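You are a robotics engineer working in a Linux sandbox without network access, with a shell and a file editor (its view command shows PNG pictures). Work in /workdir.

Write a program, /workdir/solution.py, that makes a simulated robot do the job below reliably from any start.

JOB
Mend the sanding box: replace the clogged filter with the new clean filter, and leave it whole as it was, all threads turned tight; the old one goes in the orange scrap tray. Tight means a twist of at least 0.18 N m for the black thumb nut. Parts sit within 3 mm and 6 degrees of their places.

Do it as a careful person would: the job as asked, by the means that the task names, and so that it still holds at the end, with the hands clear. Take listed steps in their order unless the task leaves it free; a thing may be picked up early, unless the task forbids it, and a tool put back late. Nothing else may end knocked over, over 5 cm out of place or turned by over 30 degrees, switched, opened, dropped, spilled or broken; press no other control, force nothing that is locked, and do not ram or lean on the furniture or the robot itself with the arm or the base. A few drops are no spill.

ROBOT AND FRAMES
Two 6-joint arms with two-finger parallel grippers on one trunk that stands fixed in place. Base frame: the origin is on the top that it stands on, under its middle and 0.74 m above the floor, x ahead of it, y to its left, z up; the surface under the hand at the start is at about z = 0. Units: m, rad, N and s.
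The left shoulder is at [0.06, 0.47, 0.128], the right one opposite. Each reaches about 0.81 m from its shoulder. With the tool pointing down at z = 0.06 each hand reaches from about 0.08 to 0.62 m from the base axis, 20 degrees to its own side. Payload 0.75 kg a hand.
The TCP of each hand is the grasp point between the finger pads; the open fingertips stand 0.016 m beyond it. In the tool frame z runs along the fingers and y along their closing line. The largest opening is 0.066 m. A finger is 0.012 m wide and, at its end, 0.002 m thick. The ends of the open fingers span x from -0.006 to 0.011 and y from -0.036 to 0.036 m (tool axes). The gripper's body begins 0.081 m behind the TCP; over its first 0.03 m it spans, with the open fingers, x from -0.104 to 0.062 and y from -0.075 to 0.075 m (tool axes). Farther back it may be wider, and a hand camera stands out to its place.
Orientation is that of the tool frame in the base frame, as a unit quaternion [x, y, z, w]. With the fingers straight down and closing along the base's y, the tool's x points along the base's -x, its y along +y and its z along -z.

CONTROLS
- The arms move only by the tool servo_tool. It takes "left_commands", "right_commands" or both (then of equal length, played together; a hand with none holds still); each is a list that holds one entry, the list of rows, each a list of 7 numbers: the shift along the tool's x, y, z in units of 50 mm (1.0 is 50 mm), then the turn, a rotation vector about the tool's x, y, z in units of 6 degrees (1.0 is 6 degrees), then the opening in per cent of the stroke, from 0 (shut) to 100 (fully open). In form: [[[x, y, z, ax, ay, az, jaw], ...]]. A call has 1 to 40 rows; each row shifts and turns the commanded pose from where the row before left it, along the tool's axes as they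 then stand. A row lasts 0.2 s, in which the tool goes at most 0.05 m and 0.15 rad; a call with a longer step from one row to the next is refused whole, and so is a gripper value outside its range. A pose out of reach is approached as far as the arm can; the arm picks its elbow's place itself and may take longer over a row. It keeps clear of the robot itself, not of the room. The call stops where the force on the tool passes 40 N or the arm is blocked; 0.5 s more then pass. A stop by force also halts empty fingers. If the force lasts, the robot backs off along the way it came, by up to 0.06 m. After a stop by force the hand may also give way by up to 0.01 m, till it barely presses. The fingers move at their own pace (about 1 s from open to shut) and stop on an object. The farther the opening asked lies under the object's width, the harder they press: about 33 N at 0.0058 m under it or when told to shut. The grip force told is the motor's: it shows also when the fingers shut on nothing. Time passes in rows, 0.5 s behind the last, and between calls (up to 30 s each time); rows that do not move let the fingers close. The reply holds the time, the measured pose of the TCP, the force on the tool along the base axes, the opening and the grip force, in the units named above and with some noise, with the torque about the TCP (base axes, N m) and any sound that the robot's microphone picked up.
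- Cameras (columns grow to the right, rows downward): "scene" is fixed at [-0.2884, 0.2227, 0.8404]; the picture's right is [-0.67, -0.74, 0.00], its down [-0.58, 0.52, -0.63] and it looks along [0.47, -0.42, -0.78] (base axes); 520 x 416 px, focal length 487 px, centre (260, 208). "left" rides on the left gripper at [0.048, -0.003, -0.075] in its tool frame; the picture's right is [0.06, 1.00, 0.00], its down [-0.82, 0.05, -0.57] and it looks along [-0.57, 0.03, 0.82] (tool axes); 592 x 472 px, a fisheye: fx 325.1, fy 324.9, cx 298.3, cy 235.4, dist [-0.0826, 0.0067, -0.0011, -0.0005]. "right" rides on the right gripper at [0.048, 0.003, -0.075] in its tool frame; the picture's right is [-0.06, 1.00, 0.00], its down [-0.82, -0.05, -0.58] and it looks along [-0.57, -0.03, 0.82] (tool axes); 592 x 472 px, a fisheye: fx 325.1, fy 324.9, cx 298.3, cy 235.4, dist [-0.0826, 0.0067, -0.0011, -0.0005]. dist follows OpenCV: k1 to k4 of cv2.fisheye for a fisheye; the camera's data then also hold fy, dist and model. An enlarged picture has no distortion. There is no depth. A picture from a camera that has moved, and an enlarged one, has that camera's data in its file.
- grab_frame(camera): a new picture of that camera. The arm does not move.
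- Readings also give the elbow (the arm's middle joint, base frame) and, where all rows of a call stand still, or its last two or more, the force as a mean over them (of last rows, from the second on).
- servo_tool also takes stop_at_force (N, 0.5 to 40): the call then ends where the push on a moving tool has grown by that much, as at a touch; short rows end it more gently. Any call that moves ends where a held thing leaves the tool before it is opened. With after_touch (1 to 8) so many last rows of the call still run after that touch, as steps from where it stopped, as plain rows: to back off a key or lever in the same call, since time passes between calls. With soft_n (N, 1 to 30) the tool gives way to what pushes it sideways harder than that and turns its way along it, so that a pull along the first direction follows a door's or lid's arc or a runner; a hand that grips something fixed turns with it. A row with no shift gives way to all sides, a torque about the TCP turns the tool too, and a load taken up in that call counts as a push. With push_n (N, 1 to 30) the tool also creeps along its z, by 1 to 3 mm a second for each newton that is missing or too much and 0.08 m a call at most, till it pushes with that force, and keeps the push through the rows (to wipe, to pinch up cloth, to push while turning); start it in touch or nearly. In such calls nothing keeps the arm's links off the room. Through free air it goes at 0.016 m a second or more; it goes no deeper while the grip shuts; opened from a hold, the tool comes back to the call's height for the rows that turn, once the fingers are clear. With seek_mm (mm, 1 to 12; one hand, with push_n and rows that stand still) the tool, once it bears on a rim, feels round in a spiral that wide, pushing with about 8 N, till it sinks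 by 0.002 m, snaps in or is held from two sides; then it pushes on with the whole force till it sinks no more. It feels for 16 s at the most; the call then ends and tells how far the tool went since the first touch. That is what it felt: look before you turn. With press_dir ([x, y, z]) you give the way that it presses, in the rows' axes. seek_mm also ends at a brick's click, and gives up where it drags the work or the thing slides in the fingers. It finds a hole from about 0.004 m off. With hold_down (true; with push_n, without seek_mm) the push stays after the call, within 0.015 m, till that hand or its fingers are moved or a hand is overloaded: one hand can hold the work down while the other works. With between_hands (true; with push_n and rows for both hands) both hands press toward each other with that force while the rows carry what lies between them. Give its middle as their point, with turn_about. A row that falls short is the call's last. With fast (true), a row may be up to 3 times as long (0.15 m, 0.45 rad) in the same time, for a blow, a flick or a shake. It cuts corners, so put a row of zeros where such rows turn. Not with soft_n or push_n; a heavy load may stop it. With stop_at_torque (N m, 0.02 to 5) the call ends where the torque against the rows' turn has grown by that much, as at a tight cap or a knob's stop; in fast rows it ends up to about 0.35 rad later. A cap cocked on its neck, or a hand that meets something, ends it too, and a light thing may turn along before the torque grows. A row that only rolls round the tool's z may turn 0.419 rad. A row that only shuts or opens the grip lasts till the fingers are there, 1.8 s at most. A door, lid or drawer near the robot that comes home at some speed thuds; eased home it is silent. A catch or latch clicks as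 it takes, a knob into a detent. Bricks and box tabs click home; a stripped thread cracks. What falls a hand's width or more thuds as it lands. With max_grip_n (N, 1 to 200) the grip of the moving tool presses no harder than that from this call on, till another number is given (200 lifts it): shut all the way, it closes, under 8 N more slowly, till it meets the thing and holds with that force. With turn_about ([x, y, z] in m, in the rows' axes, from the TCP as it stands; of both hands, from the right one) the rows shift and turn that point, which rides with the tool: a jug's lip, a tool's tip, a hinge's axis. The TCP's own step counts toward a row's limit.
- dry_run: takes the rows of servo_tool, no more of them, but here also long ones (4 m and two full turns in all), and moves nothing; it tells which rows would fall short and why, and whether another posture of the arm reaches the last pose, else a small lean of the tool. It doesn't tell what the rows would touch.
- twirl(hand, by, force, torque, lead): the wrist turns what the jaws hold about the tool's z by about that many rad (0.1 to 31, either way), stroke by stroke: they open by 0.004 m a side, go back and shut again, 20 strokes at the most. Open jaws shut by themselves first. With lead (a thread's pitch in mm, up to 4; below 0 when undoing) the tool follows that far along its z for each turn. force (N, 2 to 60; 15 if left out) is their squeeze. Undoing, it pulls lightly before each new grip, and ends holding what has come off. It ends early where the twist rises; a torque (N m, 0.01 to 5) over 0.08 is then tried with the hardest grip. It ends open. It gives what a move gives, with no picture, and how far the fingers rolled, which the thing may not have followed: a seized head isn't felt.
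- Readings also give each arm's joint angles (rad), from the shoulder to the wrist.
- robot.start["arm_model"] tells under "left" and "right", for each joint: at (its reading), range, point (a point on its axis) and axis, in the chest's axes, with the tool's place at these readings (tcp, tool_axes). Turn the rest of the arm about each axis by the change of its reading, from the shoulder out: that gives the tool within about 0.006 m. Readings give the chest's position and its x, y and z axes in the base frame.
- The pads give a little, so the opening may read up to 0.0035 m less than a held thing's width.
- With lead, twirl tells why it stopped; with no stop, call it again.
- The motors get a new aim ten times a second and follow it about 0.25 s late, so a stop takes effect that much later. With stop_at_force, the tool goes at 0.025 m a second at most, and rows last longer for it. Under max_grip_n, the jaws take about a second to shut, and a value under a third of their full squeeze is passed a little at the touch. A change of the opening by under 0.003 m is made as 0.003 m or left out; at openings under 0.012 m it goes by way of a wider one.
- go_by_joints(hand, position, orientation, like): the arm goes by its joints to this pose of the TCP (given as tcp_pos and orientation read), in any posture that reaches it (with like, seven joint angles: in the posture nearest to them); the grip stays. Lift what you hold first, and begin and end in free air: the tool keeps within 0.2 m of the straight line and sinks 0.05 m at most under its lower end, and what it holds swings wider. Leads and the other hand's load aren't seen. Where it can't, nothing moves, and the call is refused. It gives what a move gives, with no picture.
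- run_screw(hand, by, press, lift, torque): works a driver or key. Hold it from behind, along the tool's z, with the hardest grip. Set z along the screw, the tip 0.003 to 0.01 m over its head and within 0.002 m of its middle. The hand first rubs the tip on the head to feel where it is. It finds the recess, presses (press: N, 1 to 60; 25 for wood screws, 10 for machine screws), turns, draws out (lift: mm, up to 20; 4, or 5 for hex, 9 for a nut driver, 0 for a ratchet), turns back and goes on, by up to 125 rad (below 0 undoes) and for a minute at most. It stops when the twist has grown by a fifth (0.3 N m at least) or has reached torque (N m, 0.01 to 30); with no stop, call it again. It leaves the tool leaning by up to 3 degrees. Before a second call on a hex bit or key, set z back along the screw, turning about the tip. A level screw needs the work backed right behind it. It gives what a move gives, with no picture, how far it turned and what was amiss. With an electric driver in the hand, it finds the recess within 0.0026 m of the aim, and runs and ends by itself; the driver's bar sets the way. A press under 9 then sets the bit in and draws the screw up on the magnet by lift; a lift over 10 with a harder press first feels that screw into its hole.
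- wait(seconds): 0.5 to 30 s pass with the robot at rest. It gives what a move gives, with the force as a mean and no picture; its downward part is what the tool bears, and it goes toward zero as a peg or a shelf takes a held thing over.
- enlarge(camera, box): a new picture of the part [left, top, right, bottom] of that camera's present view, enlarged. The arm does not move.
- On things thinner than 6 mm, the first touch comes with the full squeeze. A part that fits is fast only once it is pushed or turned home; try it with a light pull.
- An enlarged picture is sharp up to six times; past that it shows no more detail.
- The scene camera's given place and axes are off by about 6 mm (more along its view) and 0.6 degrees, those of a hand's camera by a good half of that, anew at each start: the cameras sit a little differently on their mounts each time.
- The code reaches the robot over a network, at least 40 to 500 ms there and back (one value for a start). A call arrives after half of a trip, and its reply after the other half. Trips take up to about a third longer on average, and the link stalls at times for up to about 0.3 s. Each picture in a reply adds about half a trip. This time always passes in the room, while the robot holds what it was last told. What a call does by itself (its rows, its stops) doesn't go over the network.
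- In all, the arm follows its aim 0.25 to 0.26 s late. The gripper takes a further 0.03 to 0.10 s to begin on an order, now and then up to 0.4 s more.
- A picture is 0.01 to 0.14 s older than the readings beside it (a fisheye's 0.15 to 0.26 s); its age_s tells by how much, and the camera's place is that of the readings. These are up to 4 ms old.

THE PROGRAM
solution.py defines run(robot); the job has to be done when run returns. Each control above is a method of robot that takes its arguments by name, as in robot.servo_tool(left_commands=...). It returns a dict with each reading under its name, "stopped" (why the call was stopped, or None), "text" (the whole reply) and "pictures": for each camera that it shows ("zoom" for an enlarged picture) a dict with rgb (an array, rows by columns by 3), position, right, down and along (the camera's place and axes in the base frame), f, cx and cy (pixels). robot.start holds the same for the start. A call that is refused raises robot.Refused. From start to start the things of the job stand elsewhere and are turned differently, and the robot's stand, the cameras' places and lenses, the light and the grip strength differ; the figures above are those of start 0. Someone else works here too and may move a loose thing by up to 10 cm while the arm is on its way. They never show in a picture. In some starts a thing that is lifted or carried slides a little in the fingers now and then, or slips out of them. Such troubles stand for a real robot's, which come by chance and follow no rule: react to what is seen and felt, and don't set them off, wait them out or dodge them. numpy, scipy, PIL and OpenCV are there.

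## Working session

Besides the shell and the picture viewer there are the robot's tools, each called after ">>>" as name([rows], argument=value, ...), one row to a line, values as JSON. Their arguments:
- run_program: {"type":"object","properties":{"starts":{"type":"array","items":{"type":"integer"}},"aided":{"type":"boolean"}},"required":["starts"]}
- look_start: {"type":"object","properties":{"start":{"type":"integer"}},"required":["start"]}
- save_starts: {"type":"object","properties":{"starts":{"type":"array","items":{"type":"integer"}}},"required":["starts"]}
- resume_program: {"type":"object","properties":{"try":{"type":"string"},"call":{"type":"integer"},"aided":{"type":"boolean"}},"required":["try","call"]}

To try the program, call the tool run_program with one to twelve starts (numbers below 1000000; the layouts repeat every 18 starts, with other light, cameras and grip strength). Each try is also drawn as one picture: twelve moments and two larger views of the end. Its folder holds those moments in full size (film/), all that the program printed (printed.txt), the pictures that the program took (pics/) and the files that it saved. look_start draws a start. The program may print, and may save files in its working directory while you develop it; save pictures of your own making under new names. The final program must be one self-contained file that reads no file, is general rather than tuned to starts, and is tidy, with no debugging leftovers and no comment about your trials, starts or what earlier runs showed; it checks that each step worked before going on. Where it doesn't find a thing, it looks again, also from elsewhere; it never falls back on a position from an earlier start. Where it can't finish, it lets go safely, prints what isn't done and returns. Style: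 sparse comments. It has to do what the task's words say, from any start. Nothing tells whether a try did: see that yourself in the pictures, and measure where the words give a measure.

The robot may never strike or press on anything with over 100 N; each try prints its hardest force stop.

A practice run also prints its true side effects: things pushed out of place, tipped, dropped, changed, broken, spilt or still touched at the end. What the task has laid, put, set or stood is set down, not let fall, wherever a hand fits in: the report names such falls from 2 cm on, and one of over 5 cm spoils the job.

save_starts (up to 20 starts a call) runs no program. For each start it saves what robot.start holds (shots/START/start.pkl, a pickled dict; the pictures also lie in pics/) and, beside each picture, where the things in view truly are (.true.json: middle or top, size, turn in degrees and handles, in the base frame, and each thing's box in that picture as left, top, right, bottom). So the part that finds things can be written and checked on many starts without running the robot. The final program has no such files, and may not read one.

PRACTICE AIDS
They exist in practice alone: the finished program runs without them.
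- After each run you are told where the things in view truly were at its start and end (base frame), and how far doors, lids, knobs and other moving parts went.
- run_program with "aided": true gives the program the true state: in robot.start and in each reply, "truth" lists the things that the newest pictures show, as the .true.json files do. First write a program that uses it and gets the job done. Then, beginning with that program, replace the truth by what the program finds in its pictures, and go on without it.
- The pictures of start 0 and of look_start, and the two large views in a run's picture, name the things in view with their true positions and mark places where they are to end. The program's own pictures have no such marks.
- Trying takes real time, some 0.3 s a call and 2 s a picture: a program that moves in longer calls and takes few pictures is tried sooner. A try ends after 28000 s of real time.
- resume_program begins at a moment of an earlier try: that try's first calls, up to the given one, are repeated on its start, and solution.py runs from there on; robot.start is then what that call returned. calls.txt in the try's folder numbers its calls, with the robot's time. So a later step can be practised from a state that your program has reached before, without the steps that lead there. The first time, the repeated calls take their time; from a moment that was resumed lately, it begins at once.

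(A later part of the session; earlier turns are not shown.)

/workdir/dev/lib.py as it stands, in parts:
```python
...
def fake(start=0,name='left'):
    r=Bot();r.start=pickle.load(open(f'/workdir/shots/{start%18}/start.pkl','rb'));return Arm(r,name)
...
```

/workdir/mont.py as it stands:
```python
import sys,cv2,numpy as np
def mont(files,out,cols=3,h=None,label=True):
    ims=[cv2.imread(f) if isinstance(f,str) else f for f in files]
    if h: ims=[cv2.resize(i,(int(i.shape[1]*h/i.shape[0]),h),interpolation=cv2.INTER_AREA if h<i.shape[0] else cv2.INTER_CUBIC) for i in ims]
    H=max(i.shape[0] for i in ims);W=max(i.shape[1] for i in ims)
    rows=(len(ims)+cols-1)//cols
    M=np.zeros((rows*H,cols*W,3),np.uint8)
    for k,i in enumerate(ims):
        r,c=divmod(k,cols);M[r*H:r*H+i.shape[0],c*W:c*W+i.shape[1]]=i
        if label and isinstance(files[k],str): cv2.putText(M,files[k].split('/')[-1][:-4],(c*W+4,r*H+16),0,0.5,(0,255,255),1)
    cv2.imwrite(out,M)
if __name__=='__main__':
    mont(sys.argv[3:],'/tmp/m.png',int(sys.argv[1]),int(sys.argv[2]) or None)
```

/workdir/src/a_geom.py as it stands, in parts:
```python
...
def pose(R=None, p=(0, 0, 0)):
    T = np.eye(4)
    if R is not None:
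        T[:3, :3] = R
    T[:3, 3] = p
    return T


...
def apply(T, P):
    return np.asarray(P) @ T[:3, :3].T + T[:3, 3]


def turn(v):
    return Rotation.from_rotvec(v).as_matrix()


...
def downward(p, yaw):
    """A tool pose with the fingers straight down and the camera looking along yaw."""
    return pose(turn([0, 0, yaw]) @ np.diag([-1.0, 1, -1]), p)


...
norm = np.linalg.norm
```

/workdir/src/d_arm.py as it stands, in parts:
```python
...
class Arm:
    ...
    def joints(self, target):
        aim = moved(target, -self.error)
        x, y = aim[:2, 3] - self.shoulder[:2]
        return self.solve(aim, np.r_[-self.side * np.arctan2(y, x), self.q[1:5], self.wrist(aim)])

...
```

>>> run_program(starts=[0,1,2,3,5,7], aided=true)

```text
start 0: the program ran to its end; ended at 1123 s after 812 calls; force stops 0; side effects: none; picture: runs/013_start0/film.png
truly, at the start (base frame, m): clean filter middle [0.106, -0.282, 0.03], turned -99.0 degrees; slatted grille middle [0.16, -0.045, 0.095], turned -90.0 degrees; black thumb nut middle [0.16, 0.033, 0.094], turned -90.0 degrees; black thumb nut middle [0.16, -0.123, 0.094], turned -90.0 degrees; clogged filter middle [0.16, -0.045, 0.062], turned -90.0 degrees; scrap tray top [0.185, 0.155, 0.014], turned -90.0 degrees; sanding box middle [0.175, -0.045, 0.056], turned -90.0 degrees; repair board middle [0.21, -0.045, 0.005], turned -90.0 degrees; orange scrap tray middle [0.185, 0.155, 0.023], turned -90.0 degrees; sanding box leaflet middle [0.532, -0.03, 0.133], turned -78.0 degrees
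truly, at the end (base frame, m): clean filter middle [0.16, -0.045, 0.062], turned -90.0 degrees; slatted grille middle [0.161, -0.046, 0.094], turned -90.0 degrees; black thumb nut middle [0.16, 0.032, 0.094], turned -176.0 degrees; black thumb nut middle [0.16, -0.124, 0.094], turned -162.0 degrees; clogged filter middle [0.189, 0.153, 0.034], turned 1.0 degrees; scrap tray top [0.185, 0.155, 0.014], turned -90.0 degrees; orange scrap tray middle [0.185, 0.155, 0.023], turned -90.0 degrees; sanding box middle [0.175, -0.046, 0.056], turned -90.0 degrees; repair board middle [0.21, -0.045, 0.005], turned -90.0 degrees; sanding box leaflet middle [0.532, -0.03, 0.133], turned -78.0 degrees
The sanding box is mended.

start 1: the program ran to its end; ended at 588 s after 389 calls; force stops 0; side effects: none; picture: runs/013_start1/film.png
truly, at the start (base frame, m): clean filter middle [0.163, -0.249, 0.03], turned 36.0 degrees; slatted grille middle [0.16, 0.005, 0.095], turned -90.0 degrees; black thumb nut middle [0.16, 0.083, 0.094], turned -90.0 degrees; black thumb nut middle [0.16, -0.073, 0.094], turned -90.0 degrees; clogged filter middle [0.16, 0.005, 0.062], turned -90.0 degrees; scrap tray top [0.185, 0.205, 0.014], turned -90.0 degrees; sanding box leaflet middle [0.482, 0.065, 0.133], turned -92.0 degrees; orange scrap tray middle [0.185, 0.205, 0.023], turned -90.0 degrees; sanding box middle [0.175, 0.005, 0.056], turned -90.0 degrees; repair board middle [0.21, 0.005, 0.005], turned -90.0 degrees
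truly, at the end (base frame, m): clean filter middle [0.163, -0.249, 0.03], turned 36.0 degrees; slatted grille middle [0.276, 0.381, 0.011], turned -1.0 degrees; black thumb nut middle [0.304, 0.064, 0.018], turned -134.0 degrees; black thumb nut middle [0.302, -0.055, 0.018], turned -136.0 degrees; clogged filter middle [0.183, 0.206, 0.034], turned 0.0 degrees; scrap tray top [0.185, 0.205, 0.014], turned -90.0 degrees; orange scrap tray middle [0.185, 0.205, 0.023], turned -90.0 degrees; sanding box middle [0.175, 0.006, 0.056], turned -90.0 degrees; sanding box leaflet middle [0.482, 0.065, 0.133], turned -92.0 degrees; repair board middle [0.21, 0.005, 0.005], turned -90.0 degrees; folded blue t-shirt middle [0.31, 0.703, 0.031], turned -89.0 degrees; folded blue t-shirt middle [0.313, 0.707, 0.01], turned -91.0 degrees
Trying again: the right hand was stopped.
Trying again: the right hand was stopped.
Trying again: the right hand was stopped.
Trying again: the right hand was stopped.
Trying again: the right hand was stopped.
Stopping: the right hand was stopped.
Not done: fitting the clean filter, fitting the grille, fitting and tightening the left nut, fitting and tightening the right nut.

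start 2: the program ran to its end; ended at 2123 s after 1682 calls; force stops 0; side effects: none; picture: runs/013_start2/film.png
truly, at the start (base frame, m): clean filter middle [0.095, -0.295, 0.03], turned -145.0 degrees; slatted grille middle [0.16, -0.045, 0.095], turned -90.0 degrees; black thumb nut middle [0.16, 0.033, 0.094], turned -90.0 degrees; black thumb nut middle [0.16, -0.123, 0.094], turned -90.0 degrees; clogged filter middle [0.16, -0.045, 0.062], turned -90.0 degrees; scrap tray top [0.185, 0.155, 0.014], turned -90.0 degrees; sanding box middle [0.175, -0.045, 0.056], turned -90.0 degrees; repair board middle [0.21, -0.045, 0.005], turned -90.0 degrees; orange scrap tray middle [0.185, 0.155, 0.023], turned -90.0 degrees; sanding box leaflet middle [0.52, -0.134, 0.133], turned -102.0 degrees
truly, at the end (base frame, m): clean filter middle [0.161, -0.047, 0.062], turned -90.0 degrees; slatted grille middle [0.162, -0.048, 0.094], turned -90.0 degrees; black thumb nut middle [0.161, 0.031, 0.094], turned -164.0 degrees; black thumb nut middle [0.161, -0.125, 0.094], turned -156.0 degrees; clogged filter middle [0.188, 0.165, 0.034], turned -1.0 degrees; scrap tray top [0.185, 0.154, 0.014], turned -90.0 degrees; orange scrap tray middle [0.185, 0.154, 0.023], turned -90.0 degrees; sanding box middle [0.176, -0.047, 0.056], turned -90.0 degrees; sanding box leaflet middle [0.52, -0.134, 0.133], turned -102.0 degrees; repair board middle [0.211, -0.046, 0.005], turned -90.0 degrees
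Trying again: the grille does not go into its place.
Trying again: the grille does not go into its place.
Trying again: lost sight of the grille.
Trying again: the grille does not go into its place.
The sanding box is mended.

start 3: the program ran to its end; ended at 1085 s after 783 calls; force stops 0; side effects: none; picture: runs/013_start3/film.png
truly, at the start (base frame, m): clean filter middle [0.081, -0.223, 0.03], turned 176.0 degrees; slatted grille middle [0.16, -0.045, 0.095], turned -90.0 degrees; black thumb nut middle [0.16, 0.033, 0.094], turned -90.0 degrees; black thumb nut middle [0.16, -0.123, 0.094], turned -90.0 degrees; clogged filter middle [0.16, -0.045, 0.062], turned -90.0 degrees; scrap tray top [0.185, 0.155, 0.014], turned -90.0 degrees; sanding box middle [0.175, -0.045, 0.056], turned -90.0 degrees; repair board middle [0.21, -0.045, 0.005], turned -90.0 degrees; sanding box leaflet middle [0.509, 0.057, 0.133], turned -91.0 degrees; orange scrap tray middle [0.185, 0.155, 0.023], turned -90.0 degrees
truly, at the end (base frame, m): clean filter middle [0.161, -0.044, 0.062], turned 90.0 degrees; slatted grille middle [0.161, -0.045, 0.094], turned -90.0 degrees; black thumb nut middle [0.161, 0.033, 0.094], turned -154.0 degrees; black thumb nut middle [0.161, -0.123, 0.094], turned -171.0 degrees; clogged filter middle [0.188, 0.158, 0.034], turned 1.0 degrees; scrap tray top [0.186, 0.155, 0.014], turned -90.0 degrees; orange scrap tray middle [0.186, 0.155, 0.023], turned -90.0 degrees; sanding box middle [0.176, -0.045, 0.056], turned -90.0 degrees; repair board middle [0.211, -0.045, 0.005], turned -90.0 degrees; folded blue t-shirt middle [0.31, 0.653, 0.031], turned -89.0 degrees; folded blue t-shirt middle [0.313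, 0.657, 0.01], turned -91.0 degrees; sanding box leaflet middle [0.509, 0.057, 0.133], turned -91.0 degrees
Trying again: lost sight of the grille.
Trying again: the grille slipped out of the fingers.
The sanding box is mended.

start 5: the program ran to its end; ended at 1380 s after 859 calls; force stops 0; side effects: none; picture: runs/013_start5/film.png
truly, at the start (base frame, m): clean filter middle [0.165, -0.328, 0.029], turned -48.0 degrees; slatted grille middle [0.16, -0.045, 0.095], turned -90.0 degrees; black thumb nut middle [0.16, 0.033, 0.094], turned -90.0 degrees; black thumb nut middle [0.16, -0.123, 0.094], turned -90.0 degrees; clogged filter middle [0.16, -0.045, 0.062], turned -90.0 degrees; scrap tray top [0.185, 0.155, 0.014], turned -90.0 degrees; sanding box middle [0.175, -0.045, 0.056], turned -90.0 degrees; repair board middle [0.21, -0.045, 0.005], turned -90.0 degrees; orange scrap tray middle [0.185, 0.155, 0.023], turned -90.0 degrees; sanding box leaflet middle [0.514, -0.126, 0.133], turned -80.0 degrees
truly, at the end (base frame, m): clean filter middle [0.162, -0.046, 0.062], turned -90.0 degrees; slatted grille middle [0.162, -0.047, 0.094], turned -91.0 degrees; black thumb nut middle [0.162, 0.032, 0.094], turned -169.0 degrees; black thumb nut middle [0.161, -0.124, 0.094], turned -161.0 degrees; clogged filter middle [0.186, 0.149, 0.034], turned -1.0 degrees; scrap tray top [0.186, 0.154, 0.014], turned -90.0 degrees; orange scrap tray middle [0.186, 0.154, 0.023], turned -90.0 degrees; sanding box middle [0.177, -0.046, 0.056], turned -90.0 degrees; repair board middle [0.211, -0.046, 0.005], turned -90.0 degrees; sanding box leaflet middle [0.514, -0.126, 0.133], turned -80.0 degrees
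Trying again: the grille slipped out of the fingers.
The sanding box is mended.

start 7: the program ran to its end; ended at 1015 s after 708 calls; force stops 0; side effects: none; picture: runs/013_start7/film.png
truly, at the start (base frame, m): clean filter middle [0.083, -0.286, 0.03], turned -15.0 degrees; slatted grille middle [0.16, -0.045, 0.095], turned -90.0 degrees; black thumb nut middle [0.16, 0.033, 0.094], turned -90.0 degrees; black thumb nut middle [0.16, -0.123, 0.094], turned -90.0 degrees; clogged filter middle [0.16, -0.045, 0.062], turned -90.0 degrees; scrap tray top [0.185, 0.155, 0.014], turned -90.0 degrees; sanding box middle [0.175, -0.045, 0.056], turned -90.0 degrees; repair board middle [0.21, -0.045, 0.005], turned -90.0 degrees; orange scrap tray middle [0.185, 0.155, 0.023], turned -90.0 degrees; sanding box leaflet middle [0.518, -0.08, 0.133], turned -81.0 degrees
truly, at the end (base frame, m): clean filter middle [0.161, -0.045, 0.062], turned -90.0 degrees; slatted grille middle [0.16, -0.046, 0.094], turned -90.0 degrees; black thumb nut middle [0.161, 0.032, 0.094], turned -161.0 degrees; black thumb nut middle [0.161, -0.124, 0.094], turned -174.0 degrees; clogged filter middle [0.185, 0.152, 0.034], turned 1.0 degrees; scrap tray top [0.185, 0.154, 0.014], turned -90.0 degrees; orange scrap tray middle [0.185, 0.154, 0.023], turned -90.0 degrees; sanding box middle [0.176, -0.046, 0.056], turned -90.0 degrees; repair board middle [0.21, -0.046, 0.005], turned -90.0 degrees; sanding box leaflet middle [0.518, -0.08, 0.133], turned -81.0 degrees
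The sanding box is mended.
```

```bash
cd /workdir; tail -32 runs/013_start1/notes.txt | cut -c1-220; tail -12 runs/013_start1/calls.txt | cut -c1-300; tail -12 runs/013_start1/trace.txt | cut -c1-220
```

```text
304 452 ===== fitting the clean filter
307 457 r sees box 0.83 286 [167.24  -5.8   82.06] 90.47 tilt 0.46 err [ 2.13 -2.92 -4.87]
309 460 r sees box 0.81 240 [168.63  -5.5   81.68] 90.2 tilt 0.16 err [ 2.37 -3.31 -4.87]
311 461 r sees box 0.78 217 [168.62  -6.16  80.19] 90.01 tilt 0.07 err [ 2.44 -3.17 -4.88]
313 468 right stopped stopped in row 19 (right hand): the arm was blocked (upper arm on something outside); the commanded pose is now the measured one
313 468 MISHAP the right hand was stopped
319 478 r sees box 0.8 324 [167.52  -4.4   81.78] 90.32 tilt 0.33 err [ 2.44 -3.09 -4.88]
322 481 r sees box 0.8 237 [168.17  -6.05  81.8 ] 90.14 tilt 0.24 err [ 2.2  -3.32 -4.87]
324 482 r sees box 0.8 222 [169.04  -6.27  80.9 ] 89.91 tilt 0.36 err [ 2.27 -3.09 -4.87]
326 489 right stopped stopped in row 19 (right hand): the arm was blocked; the commanded pose is now the measured one
326 489 MISHAP the right hand was stopped
332 498 r sees box 0.82 324 [166.84  -4.05  81.6 ] 90.3 tilt 0.43 err [ 2.59 -2.93 -4.88]
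335 502 r sees box 0.81 228 [168.79  -5.48  81.63] 90.21 tilt 0.33 err [ 2.44 -3.34 -4.87]
337 503 r sees box 0.77 218 [168.25  -5.98  81.28] 90.02 tilt 0.1 err [ 2.36 -3.01 -4.88]
339 510 right stopped stopped in row 19 (right hand): the arm was blocked (upper arm on something outside); the commanded pose is now the measured one
339 510 MISHAP the right hand was stopped
345 519 r sees box 0.8 324 [167.47  -3.87  81.84] 90.31 tilt 0.16 err [ 2.36 -3.11 -4.87]
348 522 r sees box 0.81 234 [168.92  -5.92  81.2 ] 90.18 tilt 0.11 err [ 2.37 -3.27 -4.87]
350 524 r sees box 0.78 222 [169.15  -5.9   80.03] 89.87 tilt 0.3 err [ 2.34 -3.16 -4.87]
352 530 right stopped stopped in row 19 (right hand): the arm was blocked; the commanded pose is now the measured one
352 530 MISHAP the right hand was stopped
358 540 r sees box 0.81 324 [167.17  -4.62  80.77] 90.3 tilt 0.35 err [ 2.04 -3.14 -4.86]
361 543 r sees box 0.81 228 [168.54  -5.86  81.48] 90.19 tilt 0.17 err [ 2.37 -3.27 -4.87]
363 545 r sees box 0.76 230 [168.3   -5.89  81.59] 89.98 tilt 0.1 err [ 2.47 -3.13 -4.88]
365 551 right stopped stopped in row 19 (right hand): the arm was blocked (upper arm on something outside); the commanded pose is now the measured one
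365 551 MISHAP the right hand was stopped
371 560 r sees box 0.82 324 [167.34  -4.08  81.81] 90.34 tilt 0.15 err [ 2.39 -3.19 -4.87]
374 564 r sees box 0.81 225 [168.84  -5.46  81.32] 90.22 tilt 0.25 err [ 2.35 -3.33 -4.87]
376 565 r sees box 0.78 217 [168.48  -5.95  80.77] 89.99 tilt 0.05 err [ 2.43 -3.09 -4.88]
378 572 right stopped stopped in row 19 (right hand): the arm was blocked (upper arm on something outside); the commanded pose is now the measured one
378 572 MISHAP the right hand was stopped
378 572 GIVE UP the right hand was stopped
378 571.6 s servo_tool
379 572.7 s servo_tool
380 574.0 s servo_tool
381 575.5 s servo_tool
382 577.0 s servo_tool
383 578.3 s servo_tool
384 579.4 s servo_tool
385 580.2 s servo_tool
386 581.5 s servo_tool
387 583.2 s servo_tool
388 584.7 s servo_tool
389 588.0 s servo_tool
373 563.6 r step [167.5   1.4 148.6] miss [-0.09  1.77  0.32  0.38 -0.11  0.31] lead [ 0. 17.  7.  2. -2. -2.] F [0.5 1.7 2.3] op 66.0
375 565.2 r step [168.4  -0.4 128.6] miss [-0.15  1.15  0.79  0.39 -0.27 -0.15] lead [-3. 19.  7. -2. -2.  2.] F [0.1 1.  2.1] op 66.0
377 567.1 r step [168.4  -0.9 155. ] miss [-0.   -0.5  -5.   -0.73  0.27  0.23] lead [ -1. -21.  -7.  -2.   2.   6.] F [-0.8 -0.2 -3.8] op 66.0
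380 574.0 l step [237.5 332.  231.2] miss [-0.7   0.3  -1.1   0.23  0.23 -0.  ] lead [ -2. -11.  -7.   2.   2.  -6.] F [-2.2  1.1 -2.9] op 32.9
381 575.5 l step [238.6 332.2 243.1] miss [ 0.4   0.5   0.8   0.   -0.11  0.  ] lead [ -2. -10.  -7.   3.   2.  -2.] F [-1.7  0.4 -2.5] op 32.9
382 577.0 l step [240.1 329.6 247.4] miss [ 1.9  -2.1  -4.9   0.8   0.69 -0.01] lead [ 2. 17. -7.  6.  2.  2.] F [-1.9  1.9 -2.7] op 32.9
383 578.3 l step [238.4 330.4 224.3] miss [-1.6   0.4   4.3  -0.49 -0.33 -0.06] lead [ -2. -17.   7.   2.  -2.   3.] F [ 2.5 -2.8  2.5] op 32.9
384 579.4 l step [241.2 329.6 217.4] miss [ 1.2  -0.4  -2.6   0.19  0.13 -0.06] lead [-0. 17.  7. -2. -2.  5.] F [0.2 0.  2. ] op 32.9
386 581.5 r step [ 159.7 -309.7  232.6] miss [ 1.6   2.7  -1.1  -0.32  0.17 -0.  ] lead [-1. 17. -7. -1.  2.  2.] F [-0.7 -1.7 -2.9] op 66.0
387 583.2 r step [ 158.1 -312.4  244.4] miss [-0.   -0.    0.7   0.56 -0.11  0.09] lead [ -2. -17.  -7.   2.   2.  -2.] F [ 1.6  1.3 -2.5] op 66.0
388 584.7 r step [ 158.4 -312.4  253. ] miss [ 0.3  -0.   -0.7  -0.25 -0.08  0.07] lead [ 2. 17. -7. -2.  2.  2.] F [-0.8 -2.  -2.9] op 66.0
389 588.0 r step [ 237.6 -330.8  219.5] miss [-2.4  -0.8  -0.5   0.08  0.46  0.18] lead [-2. 17.  7. -2. -2.  2.] F [-1.1  0.3  1.5] op 66.0
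```

View /workdir/runs/013_start1/film.png

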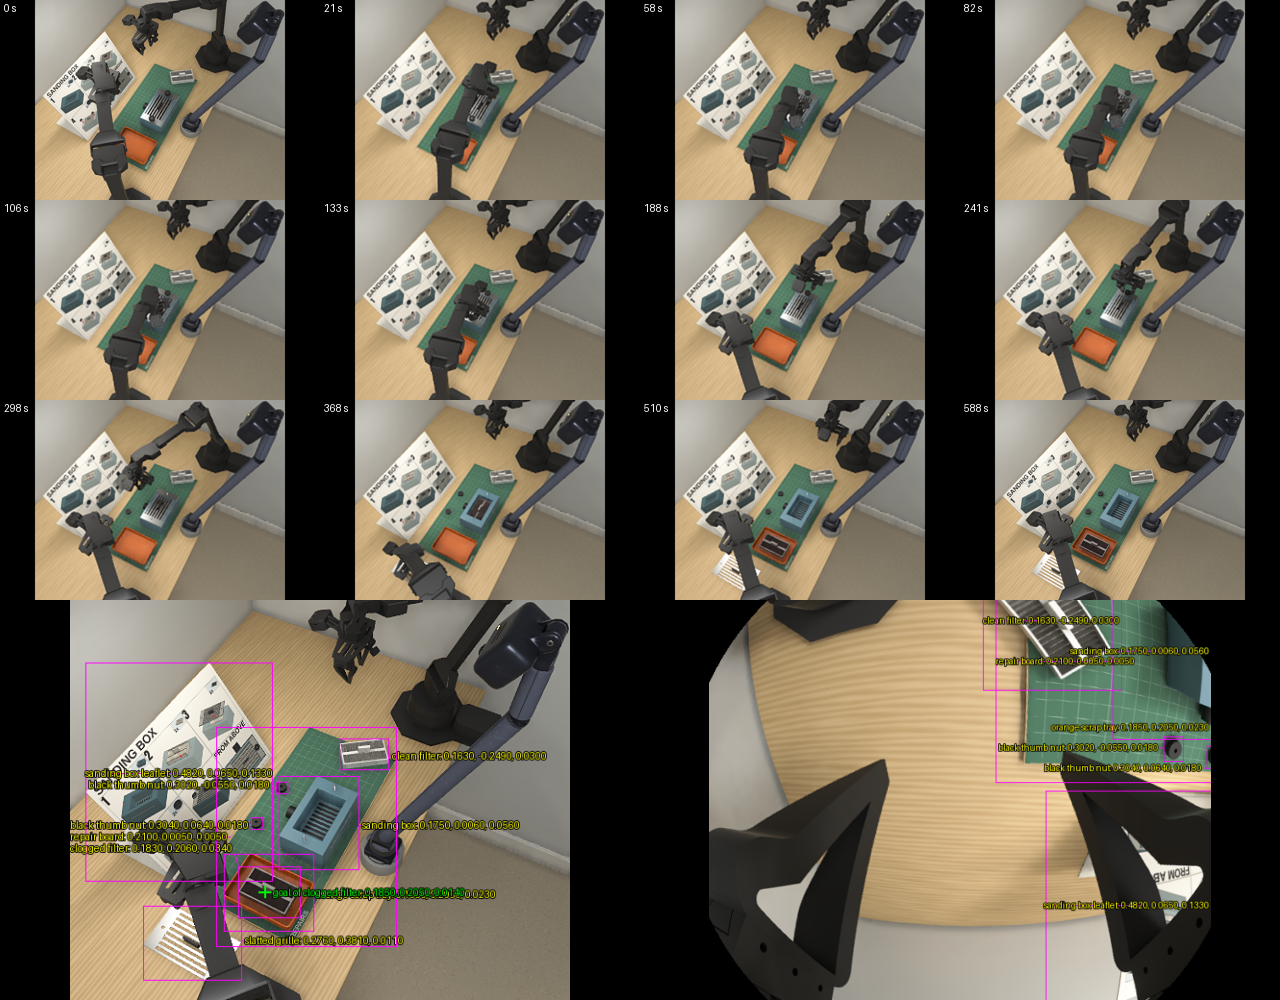

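```bash
cd /workdir; cat > /tmp/a.py <<'E'
exec(open('/workdir/dev/lib.py').read())
a=fake(1,'right')
print(a.points,a.limits)
def elbow(q):
    T=np.eye(4)
    for axis,point,angle in list(zip(a.axes,a.points,q-a.home))[:2]:
        R=turn(axis*angle);T=T@pose(R,point-R@point)
    return apply(T,a.points[2])
for p in [(0.1597,-0.3097,0.2326),(0.16,-0.34,0.23),(0.158,-0.3124,0.253),(0.24,-0.33,0.22),(0.16,-0.22,0.23),(0.27,-0.34,0.23),(0.095,-0.295,0.16),(0.095,-0.325,0.16),(0.095,-0.295,0.10),(0.095,-0.295,0.05),(0.165,-0.328,0.16),(0.2,-0.25,0.2),(0.27,-0.3,0.26)]:
    q=a.joints(downward(p,np.pi/2));print(p,'r %.3f'%norm(np.array(p[:2])-a.shoulder[:2]),q,elbow(q).round(3)*1000)
E
python3 /tmp/a.py; for s in 2 3 5; do echo "== $s"; grep -n -e MISHAP -e ===== -e stopped runs/013_start$s/notes.txt | cut -c1-150; done
```

```text
[[ 0.06 -0.47  0.08]
 [ 0.06 -0.47  0.13]
 [ 0.13 -0.39  0.41]
 [ 0.25 -0.24  0.44]
 [ 0.32 -0.16  0.45]
 [ 0.32 -0.16  0.35]] [[-3.05  3.05]
 [-1.82  1.22]
 [ 0.03  3.11]
 [-3.05  3.05]
 [-1.83  2.2 ]
 [-3.05  3.05]]
(0.1597, -0.3097, 0.2326) r 0.189 [ 1.02 -0.57  2.07 -0.    1.64 -0.56] [   2. -564.  413.]
(0.16, -0.34, 0.23) r 0.164 [ 0.92 -0.65  2.13 -0.    1.66 -0.65] [ -22. -577.  403.]
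(0.158, -0.3124, 0.253) r 0.185 [ 1.02 -0.57  2.01 -0.    1.71 -0.56] [   1. -565.  413.]
(0.24, -0.33, 0.22) r 0.228 [ 0.66 -0.43  2.02 -0.    1.55 -0.91] [   3. -514.  425.]
(0.16, -0.22, 0.23) r 0.269 [ 1.19 -0.3   1.88 -0.    1.56 -0.38] [  49. -499.  432.]
(0.27, -0.34, 0.23) r 0.247 [ 0.56 -0.37  1.94 -0.    1.57 -1.02] [  15. -498.  429.]
(0.095, -0.295, 0.16) r 0.178 [ 1.37 -0.59  2.33 -0.    1.4  -0.2 ] [  38. -585.  411.]
(0.095, -0.325, 0.16) r 0.149 [ 1.34 -0.7   2.39 -0.    1.45 -0.24] [  26. -615.  395.]
(0.095, -0.295, 0.1) r 0.178 [ 1.37 -0.52  2.5  -0.    1.17 -0.2 ] [  41. -565.  418.]
(0.095, -0.295, 0.05) r 0.178 [ 1.37 -0.4   2.61 -0.    0.94 -0.2 ] [  48. -532.  427.]
(0.165, -0.328, 0.16) r 0.176 [ 0.94 -0.6   2.33 -0.    1.4  -0.64] [ -10. -566.  410.]
(0.2, -0.25, 0.2) r 0.261 [ 1.   -0.32  2.   -0.    1.47 -0.57] [  40. -502.  432.]
(0.27, -0.3, 0.26) r 0.270 [ 0.68 -0.29  1.77 -0.    1.66 -0.89] [  38. -488.  433.]
== 2
4:11 16 ===== taking off the left nut
32:122 176 ===== taking off the right nut
61:219 313 ===== taking off the grille
71:257 361 ===== putting the clogged filter in the tray
89:329 458 ===== fitting the clean filter
106:403 552 ===== fitting the grille
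185:725 914 MISHAP the grille does not go into its place
267:1006 1226 MISHAP the grille does not go into its place
278:1050 1283 MISHAP lost sight of the grille
359:1332 1599 MISHAP the grille does not go into its place
382:1427 1723 ===== fitting and tightening the left nut
411:1526 1890 left stopped stopped in row 4 (left hand): the torque grew by the amount asked; the commanded pose is now the measured one
423:1550 1916 ===== fitting and tightening the right nut
456:1662 2100 right stopped stopped in row 3 (right hand): the torque grew by the amount asked; the commanded pose is now the measured one
== 3
4:11 16 ===== taking off the left nut
32:108 157 ===== taking off the right nut
61:210 297 ===== taking off the grille
71:250 348 ===== putting the clogged filter in the tray
86:299 413 ===== fitting the clean filter
104:379 507 ===== fitting the grille
113:398 530 MISHAP lost sight of the grille
125:434 583 left stopped stopped in row 4 (left hand): the held thing left the tool; the commanded pose is now the measured one
126:434 583 MISHAP the grille slipped out of the fingers
145:507 674 ===== fitting and tightening the left nut
175:626 859 left stopped stopped in row 3 (left hand): the torque grew by the amount asked; the commanded pose is now the measured one
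182:647 883 ===== fitting and tightening the right nut
211:757 1059 right stopped stopped in row 3 (right hand): the torque grew by the amount asked; the commanded pose is now the measured one
== 5
4:11 18 ===== taking off the left nut
32:115 194 ===== taking off the right nut
60:211 355 ===== taking off the grille
70:263 431 ===== putting the clogged filter in the tray
85:322 522 ===== fitting the clean filter
102:395 637 ===== fitting the grille
112:421 678 left stopped stopped in row 3 (left hand): the held thing left the tool; the commanded pose is now the measured one
113:421 678 MISHAP the grille slipped out of the fingers
129:483 773 ===== fitting and tightening the left nut
175:681 1085 left stopped stopped in row 6 (left hand): the torque grew by the amount asked; the commanded pose is now the measured one
187:706 1118 ===== fitting and tightening the right nut
222:834 1346 right stopped stopped in row 3 (right hand): the torque grew by the amount asked; the commanded pose is now the measured one
```

```bash
cd /workdir; for s in 0 7; do echo "== $s"; awk '/===== fitting the clean/,/===== fitting and tightening the left/' runs/013_start$s/notes.txt | grep -v -e 'sees box' | cut -c1-200; done
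```

```text
== 0
320 452 ===== fitting the clean filter
332 468 r sees clean filter 0.8 315 [ 106.17 -287.13   31.13] 81.8 tilt 0.77 err [ 1.86 -0.34  3.86] tone [68. 59. 50.] [255. 254. 242.]
336 477 r sees clean filter 0.9 315 [ 110.08 -287.42   29.85] 81.75 tilt 0.39 err [ 1.86 -0.34  3.86] tone [64. 55. 46.] [254. 242. 227.]
339 480 r sees clean filter 0.93 254 [ 110.86 -287.38   28.48] 81.74 tilt 0.41 err [ 1.86 -0.34  3.86] tone [79. 68. 59.] [255. 250. 235.]
341 482 r sees clean filter 0.91 241 [ 110.77 -287.41   28.91] 81.8 tilt 0.45 err [ 1.86 -0.34  3.86] tone [72. 62. 53.] [220. 205. 190.]
344 485 r sees clean filter 0.9 229 [ 110.71 -287.58   29.26] 81.78 tilt 0.43 err [ 1.86 -0.34  3.86] tone [65. 56. 48.] [205. 192. 176.]
345 486 r grips clean filter 6.7 [ 0.13 -0.2   1.45  0.15 -0.17 -0.21]
352 497 r feels clean filter 0.93 194 [ 0.33 -0.05  1.95  0.26 -0.02 -0.05]
389 537 r lowered clean filter [ 0.17  0.83  0.84  0.76 -0.06  0.05] aim -5.0 [ 0.5 -3.9 14.9] [([0.16, -0.044, 0.062], -90.0, 0)]
391 538 r feels clean filter 0.75 192 [ 0.2  -0.07  1.73  0.31  0.65 -0.09]
391 538 ends [-58.93  -0.25   0.49  61.07  -0.22   0.66]
397 544 r sees clean filter 0.87 247 [164.46 -49.36  60.78] 90.77 tilt 0.3 err [ 1.86 -0.34  3.86] tone [101.  88.  76.] [255. 247. 231.]
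398 544 check clean filter [-0.05  0.99  0.51] 0.3 -0.02
400 550 ===== fitting the grille
414 569 l sees grille 0.76 573 [272.41 330.45  -0.74] 1.34 tilt 2.51 err [-0.17  3.5   3.38]
417 573 l sees grille 0.7 337 [272.   325.93  -2.76] 0.46 tilt 2.09 err [-0.17  3.5   3.38]
419 574 l sees grille 0.7 332 [270.87 324.17   0.55] 0.18 tilt 2.22 err [-0.17  3.5   3.38]
422 577 l sees grille 0.67 303 [272.62 323.92   2.29] 0.07 tilt 2.29 err [-0.17  3.5   3.38]
424 579 l sees grille 0.65 284 [273.12 323.9    0.79] 0.05 tilt 2.24 err [-0.17  3.5   3.38]
425 580 l grips grille 5.3 [ 1.23 -0.34 -1.11 -0.2   0.31  0.06]
432 593 l feels grille 0.59 224 [ 0.88  0.02  0.09 -0.02  0.04  0.01]
451 612 l lowered grille [-0.02 -1.01  1.01 -0.53  0.02 -0.16] aim -4.0 [ 0.8 -3.5 12.1] [([0.16, -0.045, 0.095], -90.0, 0)]
453 613 l feels grille 0.64 219 [ 0.15  0.01  0.24 -0.06  0.88  0.02]
453 613 ends [-59.45   0.05   1.54  60.54  -0.26   0.73]
459 621 l sees grille 0.72 309 [161.33 -49.85  81.83] -89.41 tilt 0.21 err [-0.17  3.5   3.38]
459 621 check grille [ 0.7  -0.76  0.75] 0.21 0.18
459 621 ===== fitting and tightening the left nut
== 7
318 444 ===== fitting the clean filter
329 459 r sees clean filter 0.85 274 [  82.56 -286.41   30.7 ] 164.97 tilt 0.34 err [-0.24 -1.86  3.93] tone [116. 110. 101.] [255. 255. 255.]
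331 468 r sees clean filter 0.89 315 [  80.46 -287.77   27.42] 165.82 tilt 0.53 err [-0.24 -1.86  3.93] tone [119. 114. 105.] [254. 255. 254.]
334 471 r sees clean filter 0.94 243 [  82.44 -289.69   27.41] 164.2 tilt 0.77 err [-0.24 -1.86  3.93] tone [109. 103.  95.] [251. 248. 245.]
336 473 r sees clean filter 0.92 239 [  82.75 -290.02   28.6 ] 163.96 tilt 0.8 err [-0.24 -1.86  3.93] tone [95. 91. 82.] [250. 247. 243.]
338 475 r sees clean filter 0.88 228 [  82.68 -289.69   28.66] 163.91 tilt 0.7 err [-0.24 -1.86  3.93] tone [84. 79. 73.] [249. 244. 234.]
339 476 r grips clean filter 6.6 [-0.3   0.35  0.71 -0.6   0.04  0.03]
346 487 r feels clean filter 0.94 182 [-0.07 -0.05  1.44 -0.26 -0.06 -0.06]
378 524 r lowered clean filter [ 0.04  1.13  2.82  0.47  0.   -0.17] aim 2.5 [0.5 3.2 5.6] [([0.161, -0.044, 0.062], -90.0, 0)]
380 525 r feels clean filter 0.74 181 [-0.17 -0.13  1.28 -0.41  0.53 -0.13]
380 525 ends [-58.8    0.16   2.75  61.2   -0.36   2.5 ]
386 533 r sees clean filter 0.88 247 [161.55 -47.38  62.29] 89.75 tilt 0.26 err [-0.24 -1.86  3.93] tone [99. 95. 86.] [255. 255. 255.]
387 533 check clean filter [0.53 0.71 0.38] 0.26 -0.05
389 539 ===== fitting the grille
400 555 l sees grille 0.74 573 [274.37 331.98  -1.14] 0.99 tilt 1.26 err [-1.79  1.55  3.09]
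403 559 l sees grille 0.7 359 [273.64 329.12  -0.95] -0.13 tilt 1.6 err [-1.79  1.55  3.09]
406 562 l sees grille 0.65 326 [274.43 329.3    1.18] -0.14 tilt 1.68 err [-1.79  1.55  3.09]
409 565 l sees grille 0.61 307 [275.07 328.77   1.54] -0.18 tilt 1.73 err [-1.79  1.55  3.09]
410 566 l grips grille 5.3 [-0.29 -0.52  0.7  -0.22  0.07 -0.26]
417 579 l feels grille 0.64 239 [ 0.01  0.07  1.34  0.02 -0.04 -0.04]
435 600 l lowered grille [ 0.12 -0.56  2.95 -0.37  0.08  0.07] aim 2.0 [ 0.8 -4.1 11.5] [([0.16, -0.045, 0.095], -90.0, 0)]
437 600 l feels grille 0.65 239 [-0.12  0.08  1.37  0.15  0.38 -0.1 ]
437 600 ends [-59.34   0.09   3.01  60.66   0.1    2.91]
443 608 l sees grille 0.68 340 [164.69 -42.04  82.3 ] -89.33 tilt 0.18 err [-1.79  1.55  3.09]
443 608 check grille [-0.23 -1.31  2.61] 0.18 0.28
443 608 ===== fitting and tightening the left nut
```

```bash
cd /workdir; sed -n '106,135p;176,200p;267,280p;359,382p' runs/013_start2/notes.txt | cut -c1-170
```

```text
403 552 ===== fitting the grille
407 558 l sees box 0.75 324 [156.46 -48.27  84.87] 90.3 tilt 0.27 err [ 2.13 -2.78 -2.01]
410 561 l sees box 0.64 238 [155.75 -48.    82.88] 90.43 tilt 0.33 err [ 2.27 -2.55 -2.01]
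412 563 l sees box 0.59 230 [156.24 -47.78  82.71] 90.69 tilt 0.4 err [ 2.25 -2.88 -2.01]
415 569 l sees grille 0.71 572 [272.52 320.75   3.62] -0.32 tilt 3.17 err [ 2.3  -3.28 -2.  ]
418 573 l sees grille 0.65 376 [269.49 319.35  -0.17] -0.48 tilt 3.61 err [ 2.3  -3.28 -2.  ]
421 576 l sees grille 0.62 342 [267.64 320.81   1.8 ] 0.04 tilt 3.4 err [ 2.3  -3.28 -2.  ]
423 578 l sees grille 0.62 349 [267.49 321.42   2.76] 0.02 tilt 3.44 err [ 2.3  -3.28 -2.  ]
425 580 l sees grille 0.62 327 [267.22 322.23   0.73] 0.03 tilt 3.18 err [ 2.3  -3.28 -2.  ]
426 581 l grips grille 5.3 [-0.65 -0.98 -1.16 -0.21 -0.04  0.04]
433 594 l feels grille 0.64 265 [-1.26  0.04  0.84 -0.02 -0.2  -0.04]
449 612 l lowered grille [-0.46 -0.33  4.14 -0.6   0.04  0.18] aim 0.5 [ 0.6 -4.9 11.2] [([0.161, -0.045, 0.095], -90.0, 0)]
451 613 l feels grille 0.66 265 [-1.35  0.22  0.89  0.57  0.2  -0.06]
451 613 ends [-59.55  -0.39   3.92  60.45  -0.04   4.35]
454 617 l feels grille 0.69 265 [-1.32  0.18  0.87  0.43  0.23 -0.05]
472 639 l lowered grille [ 0.    0.18  4.03 -0.15 -0.07 -0.07] aim 0.5 [ 0.5 -0.6 13.3] [([0.161, -0.046, 0.095], -90.0, 0)]
474 640 l feels grille 0.67 266 [-1.35  0.24  0.91  0.89  0.19 -0.02]
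474 640 ends [-58.85   0.13   3.96  61.15   0.06   4.36]
477 644 l feels grille 0.69 265 [-1.31  0.15  0.84  0.56  0.28 -0.04]
492 659 l lowered grille [-1.1  -0.71  4.1  -0.34  0.21 -0.13] aim 0.5 [ 0.8 -6.  11.4] [([0.161, -0.046, 0.095], -90.0, 0)]
494 660 l feels grille 0.69 269 [-1.4   0.3   0.93  1.34  0.44  0.16]
494 660 ends [-58.72   0.03   4.07  61.28   0.18   4.43]
497 664 l feels grille 0.67 263 [-1.3   0.1   0.83  0.18  0.47  0.07]
513 683 l lowered grille [-0.98 -0.99  4.18 -0.32 -0.06 -0.12] aim 0.5 [-0.1 -3.4  9.8] [([0.161, -0.045, 0.095], -90.0, 0)]
515 683 l feels grille 0.65 268 [-1.45  0.19  0.95  0.57  0.67  0.25]
515 683 ends [-59.7    0.28   4.13  60.3    0.41   4.4 ]
518 688 l feels grille 0.67 264 [-1.34  0.11  0.81  0.08  0.82  0.13]
534 708 l lowered grille [-0.7  -0.62  4.13 -0.69 -0.02 -0.41] aim -1.0 [0.  1.  5.8] [([0.16, -0.044, 0.095], -91.0, 0)]
536 709 l feels grille 0.66 263 [-1.48  0.21  0.97  0.51  1.41  0.05]
536 709 ends [-60.57   0.04   4.11  59.42  -0.98   4.33]
687 869 l feels grille 0.6 260 [-3.63  0.09  2.66  0.05 10.36 -0.17]
703 891 l lowered grille [ 0.13  0.   14.62 -0.36  0.14 -0.24] aim 8.0 [0.9 2.3 9.3] [([0.158, -0.046, 0.104], -91.0, 6)]
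705 892 l feels grille 0.7 257 [-3.01  0.14  2.61  0.2   4.88 -0.77]
705 892 ends [-58.13  -1.38   8.66  61.23  -3.09  20.87]
708 896 l feels grille 0.65 256 [-3.13  0.09  2.56  0.08  4.73 -0.51]
720 909 l lowered grille [ 0.4  -0.64  9.64 -0.22 -0.11 -0.09] aim 6.5 [0.7 1.3 6.4] [([0.16, -0.048, 0.1], -90.0, 3)]
722 910 l feels grille 0.65 255 [-3.55  0.14  2.99  0.5   8.24 -0.08]
722 910 ends [-57.54  -1.33  13.35  62.27  -0.56   6.48]
725 914 l feels grille 0.62 255 [-3.58  0.13  3.03  0.3   8.12 -0.12]
725 914 MISHAP the grille does not go into its place
731 926 l feels grille 0.61 256 [-3.29  0.02  2.79  0.43  8.35 -0.04]
743 938 l lowered grille [ 0.93 -0.09 -0.73  0.18 -0.44 -0.14] aim -3.0 [-1.8 -0.4 14.7] [([0.298, 0.384, 0.011], -3.0, 0)]
750 945 l sees grille 0.65 352 [300.94 380.44   2.43] -0.39 tilt 3.76 err [ 2.3  -3.28 -2.  ]
755 955 l sees box 0.72 324 [157.54 -49.52  85.06] 90.45 tilt 0.84 err [ 2.3  -3.28 -2.  ]
758 958 l sees box 0.65 238 [156.14 -49.33  82.24] 90.41 tilt 0.44 err [ 2.44 -2.45 -2.02]
760 960 l sees box 0.61 231 [156.7  -48.75  81.52] 90.7 tilt 0.32 err [ 2.25 -2.85 -2.01]
763 966 l sees grille 0.66 572 [306.51 379.44   3.73] -0.7 tilt 3.79 err [ 2.1  -3.13 -2.  ]
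766 971 l sees grille 0.65 376 [302.   379.29  -1.51] -0.49 tilt 3.82 err [ 2.1  -3.13 -2.  ]
768 972 l sees grille 0.64 371 [300.21 379.75   1.2 ] -0.52 tilt 3.85 err [ 2.1  -3.13 -2.  ]
770 974 l sees grille 0.64 350 [299.33 380.92   1.05] -0.18 tilt 3.83 err [ 2.1  -3.13 -2.  ]
772 976 l sees grille 0.6 326 [298.47 381.93   0.86] -0.03 tilt 3.87 err [ 2.1  -3.13 -2.  ]
773 978 l grips grille 5.3 [ 0.36 -0.95  1.15  0.25  0.29  0.78]
780 991 l feels grille 0.64 264 [ 0.04  0.06  2.9  -0.05 -0.33  0.03]
795 1008 l lowered grille [-0.39  0.04  4.82 -0.2  -0.18  0.01] aim 2.0 [ 0.9 -4.8  8.7] [([0.161, -0.046, 0.095], -90.0, 0)]
797 1008 l feels grille 0.65 265 [ 0.05  0.13  2.89  0.25 -0.3   0.1 ]
1006 1226 MISHAP the grille does not go into its place
1012 1237 l feels grille 0.59 268 [ 0.35 -0.02  3.77  0.3  -3.35 -0.03]
1023 1249 l lowered grille [ 0.77 -0.55 -0.19 -0.07 -0.05 -0.02] aim -1.5 [1.  0.  6.8] [([0.27, 0.325, 0.011], -2.0, 0)]
1030 1256 l sees grille 0.64 367 [270.28 319.43   2.85] -0.12 tilt 3.33 err [ 2.1  -3.13 -2.  ]
1035 1265 l sees box 0.7 319 [157.49 -49.55  84.47] 90.44 tilt 0.82 err [ 2.1  -3.13 -2.  ]
1038 1268 l sees box 0.65 238 [155.73 -48.98  83.5 ] 90.49 tilt 0.44 err [ 2.61 -2.49 -2.02]
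1040 1270 l sees box 0.58 232 [156.48 -49.29  83.73] 90.7 tilt 0.4 err [ 2.29 -2.8  -2.01]
1044 1277 l sees grille 0.7 573 [272.73 319.03   2.3 ] -1.12 tilt 2.89 err [ 2.37 -3.19 -2.  ]
1047 1281 l sees grille 0.66 376 [271.26 319.28  -0.72] -0.18 tilt 3.39 err [ 2.37 -3.19 -2.  ]
1049 1283 l sees grille 0.15 339 [270.13 311.74   0.98] -0.84 tilt 3.88 err [ 2.37 -3.19 -2.  ]
1050 1283 l sees grille 0.23 358 [303.05 298.87  12.17] -0.67 tilt 8.75 err [ 2.37 -3.19 -2.  ]
1050 1283 MISHAP lost sight of the grille
1058 1298 l sees box 0.72 315 [157.39 -49.14  84.13] 90.32 tilt 0.75 err [ 2.37 -3.19 -2.  ]
1061 1301 l sees box 0.63 237 [155.85 -48.73  83.32] 90.45 tilt 0.55 err [ 2.54 -2.46 -2.02]
1332 1599 MISHAP the grille does not go into its place
1338 1612 l feels grille 0.59 261 [-1.56 -0.01  4.02  0.29  2.02  0.02]
1349 1624 l lowered grille [ 0.72 -0.12 -0.85  0.19 -0.24 -0.08] aim -1.5 [ 1.7 -0.5  7.5] [([0.299, 0.383, 0.011], -3.0, 0)]
1356 1632 l sees grille 0.66 374 [301.29 379.42   2.2 ] -0.44 tilt 3.81 err [ 2.34 -3.17 -2.01]
1361 1642 l sees box 0.62 315 [157.35 -48.91  86.  ] 90.58 tilt 0.57 err [ 2.34 -3.17 -2.01]
1364 1645 l sees box 0.66 240 [156.67 -49.4   82.61] 90.45 tilt 0.23 err [ 1.83 -2.92 -2.  ]
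1367 1648 l sees box 0.58 224 [156.67 -49.4   85.14] 90.72 tilt 0.26 err [ 2.06 -2.89 -2.  ]
1370 1654 l sees grille 0.65 572 [306.43 380.21   3.24] -0.72 tilt 3.48 err [ 2.32 -2.91 -2.01]
1373 1658 l sees grille 0.67 375 [302.27 378.74  -2.23] -0.73 tilt 3.62 err [ 2.32 -2.91 -2.01]
1375 1660 l sees grille 0.65 370 [301.08 378.99   1.26] -0.61 tilt 3.87 err [ 2.32 -2.91 -2.01]
1378 1663 l sees grille 0.63 347 [300.61 381.04   2.88] -0.05 tilt 3.84 err [ 2.32 -2.91 -2.01]
1380 1665 l sees grille 0.63 327 [298.91 380.65   0.46] -0.12 tilt 3.73 err [ 2.32 -2.91 -2.01]
1381 1667 l grips grille 5.3 [-0.91  0.8  -1.28 -0.11  0.01 -0.21]
1390 1682 l feels grille 0.63 263 [-1.67  0.02  0.84 -0.06  0.02 -0.06]
1397 1691 l lowered grille [ 0.68  0.08 18.48 -0.03 -0.19 -0.12] aim 17.0 [ 0.6 -0.4  7.3] [([0.162, -0.046, 0.112], -90.0, 0)]
1399 1692 l feels grille 0.7 264 [-1.56  0.08  0.78 -0.14  0.13 -0.01]
1399 1692 ends [-59.95   0.9   18.5   60.05   0.76  18.35]
1401 1694 l feels grille 0.67 264 [-1.59  0.06  0.84 -0.12  0.06 -0.02]
1419 1714 l lowered grille [-0.16  0.48  1.58  0.01 -0.14 -0.  ] aim 0.5 [ 1.4 -7.   7. ] [([0.161, -0.047, 0.095], -90.0, 0)]
1421 1715 l feels grille 0.66 264 [-1.64  0.11  0.91  0.05 -0.05 -0.02]
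1421 1715 ends [-59.21  -0.09   1.45  60.79  -0.08   1.83]
1427 1723 l sees grille 0.73 379 [157.35 -49.96  89.21] -89.62 tilt 0.52 err [ 2.32 -2.91 -2.01]
1427 1723 check grille [ 0.67 -0.74  1.06] 0.52 -0.34
1427 1723 ===== fitting and tightening the left nut
```

```bash
cd /workdir; sed -n '104,145p' runs/013_start3/notes.txt | cut -c1-170; for s in 0 1 2 3 5 7; do grep 'sees clogged' runs/013_start$s/notes.txt | sed 's/.*tone//' | tr '\n' ' '; echo; done
```

```text
379 507 ===== fitting the grille
382 513 l sees box 0.82 324 [156.1  -55.17  82.5 ] 90.58 tilt 0.46 err [1.82 1.64 2.94]
385 516 l sees box 0.77 237 [156.14 -53.48  78.36] 90.57 tilt 0.25 err [2.05 1.24 2.95]
387 517 l sees box 0.66 226 [155.78 -53.48  80.92] 90.52 tilt 0.71 err [1.83 1.37 2.95]
390 523 l sees grille 0.75 573 [272.52 323.     2.61] 1.6 tilt 2.31 err [2.14 0.73 2.96]
393 527 l sees grille 0.74 384 [268.89 317.6    0.42] 0.26 tilt 2.4 err [2.14 0.73 2.96]
395 529 l sees grille 0.51 370 [262.68 324.97   1.9 ] 0.26 tilt 2.41 err [2.14 0.73 2.96]
397 530 l sees grille 0.11 389 [263.62 329.21   2.54] 0.44 tilt 2.43 err [2.14 0.73 2.96]
398 530 l sees grille 0.19 402 [292.65 353.3    4.43] -0.09 tilt 2.46 err [2.14 0.73 2.96]
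398 530 MISHAP lost sight of the grille
406 543 l sees box 0.69 324 [156.85 -53.5   81.97] 90.59 tilt 0.92 err [2.14 0.73 2.96]
409 546 l sees box 0.75 238 [155.46 -54.45  79.81] 90.67 tilt 0.43 err [1.48 1.36 2.94]
412 549 l sees box 0.66 231 [156.04 -53.44  82.57] 90.54 tilt 0.28 err [1.9  1.31 2.95]
415 555 l sees grille 0.33 558 [318.62 359.1    6.66] 0.36 tilt 5.67 err [2.09 1.11 2.96]
416 555 l sees grille 0.68 560 [359.29 356.87   6.16] 0.36 tilt 2.27 err [2.09 1.11 2.96]
419 566 l sees grille 0.75 573 [359.59 360.14   2.88] 0.38 tilt 2.7 err [2.09 1.11 2.96]
422 570 l sees grille 0.73 382 [356.89 355.88   0.66] -0.14 tilt 2.6 err [2.09 1.11 2.96]
424 571 l sees grille 0.73 395 [356.86 355.18   1.67] -0.12 tilt 2.57 err [2.09 1.11 2.96]
427 574 l sees grille 0.7 359 [356.43 354.6    2.12] -0.09 tilt 2.75 err [2.09 1.11 2.96]
429 576 l sees grille 0.71 340 [355.89 353.7    1.4 ] -0.2 tilt 2.59 err [2.09 1.11 2.96]
430 577 l grips grille 5.3 [ 0.38  0.77 -0.01 -0.12  0.09  0.33]
434 583 left stopped stopped in row 4 (left hand): the held thing left the tool; the commanded pose is now the measured one
434 583 MISHAP the grille slipped out of the fingers
443 597 l sees box 0.8 324 [156.54 -53.33  81.95] 90.72 tilt 0.62 err [2.09 1.11 2.96]
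446 600 l sees box 0.76 239 [155.1  -53.75  79.98] 90.53 tilt 0.48 err [1.96 1.71 2.94]
448 602 l sees box 0.7 231 [156.3  -53.06  79.75] 90.53 tilt 0.45 err [1.86 1.25 2.95]
451 609 l sees grille 0.74 573 [359.76 358.44   2.72] -0.28 tilt 2.85 err [1.84 0.8  2.96]
455 614 l sees grille 0.72 379 [356.48 353.96   1.99] -0.94 tilt 2.65 err [1.84 0.8  2.96]
457 616 l sees grille 0.73 363 [356.27 352.74   1.72] -0.98 tilt 2.49 err [1.84 0.8  2.96]
459 618 l sees grille 0.69 331 [355.59 352.26   1.02] -1.05 tilt 2.65 err [1.84 0.8  2.96]
460 619 l grips grille 5.3 [-0.38 -0.6   0.    0.49 -0.2   0.15]
469 635 l feels grille 0.71 269 [-0.61  0.1   1.86  0.13  0.23 -0.12]
476 644 l lowered grille [ 2.16 -2.21 20.29 -0.59 -0.42 -0.04] aim 17.0 [ 1.6 -3.9  9.3] [([0.163, -0.047, 0.111], -90.0, 1)]
478 645 l feels grille 0.75 269 [-0.69  0.1   1.79 -0.04  0.84 -0.24]
478 645 ends [-57.35   2.55  20.2   62.65   2.2   20.16]
480 646 l feels grille 0.75 269 [-0.68  0.08  1.82  0.04  0.87 -0.24]
499 666 l lowered grille [-0.35  0.64  3.1  -0.13  0.16 -0.08] aim -1.0 [ 0.8 -0.9 10.3] [([0.161, -0.045, 0.095], -90.0, 0)]
501 666 l feels grille 0.72 269 [-0.75  0.24  1.9   0.93  0.79 -0.32]
501 666 ends [-59.91  -0.15   3.16  60.09  -0.46   3.4 ]
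507 674 l sees grille 0.79 377 [156.91 -53.74  85.51] -89.34 tilt 0.96 err [1.84 0.8  2.96]
507 674 check grille [ 0.26 -0.67  2.76] 0.96 0.12
507 674 ===== fitting and tightening the left nut
 [60. 50. 47.] [140. 131. 124.]  [52. 45. 42.] [150. 141. 133.]  [43. 35. 33.] [108. 101.  94.]  [38. 32. 30.] [103.  96.  90.]  [42. 34. 29.] [146. 137. 130.] 
 [63. 55. 54.] [145. 144. 141.]  [62. 55. 54.] [159. 157. 154.]  [56. 52. 51.] [120. 118. 115.]  [47. 44. 43.] [118. 117. 114.]  [43. 37. 35.] [156. 155. 152.] 
 [45. 41. 41.] [107. 107. 107.]  [48. 43. 45.] [115. 116. 116.]  [49. 43. 45.] [115. 116. 116.]  [43. 39. 40.] [114. 114. 114.]  [43. 39. 40.] [92. 92. 92.]  [28. 26. 27.] [76. 76. 76.]  [31. 27. 27.] [112. 112. 113.] 
 [83. 71. 69.] [184. 177. 170.]  [66. 58. 55.] [172. 165. 159.]  [65. 57. 54.] [141. 135. 129.]  [54. 48. 47.] [133. 127. 122.]  [61. 49. 45.] [196. 187. 181.] 
 [65. 56. 53.] [143. 138. 131.]  [55. 48. 46.] [152. 147. 140.]  [55. 48. 46.] [128. 122. 116.]  [42. 36. 34.] [110. 106.  98.]  [50. 42. 38.] [167. 162. 154.] 
 [64. 54. 51.] [151. 143. 137.]  [51. 43. 40.] [141. 133. 128.]  [48. 40. 38.] [110. 103.  98.]  [42. 36. 33.] [113. 106. 100.]  [51. 40. 37.] [172. 162. 156.] 
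```

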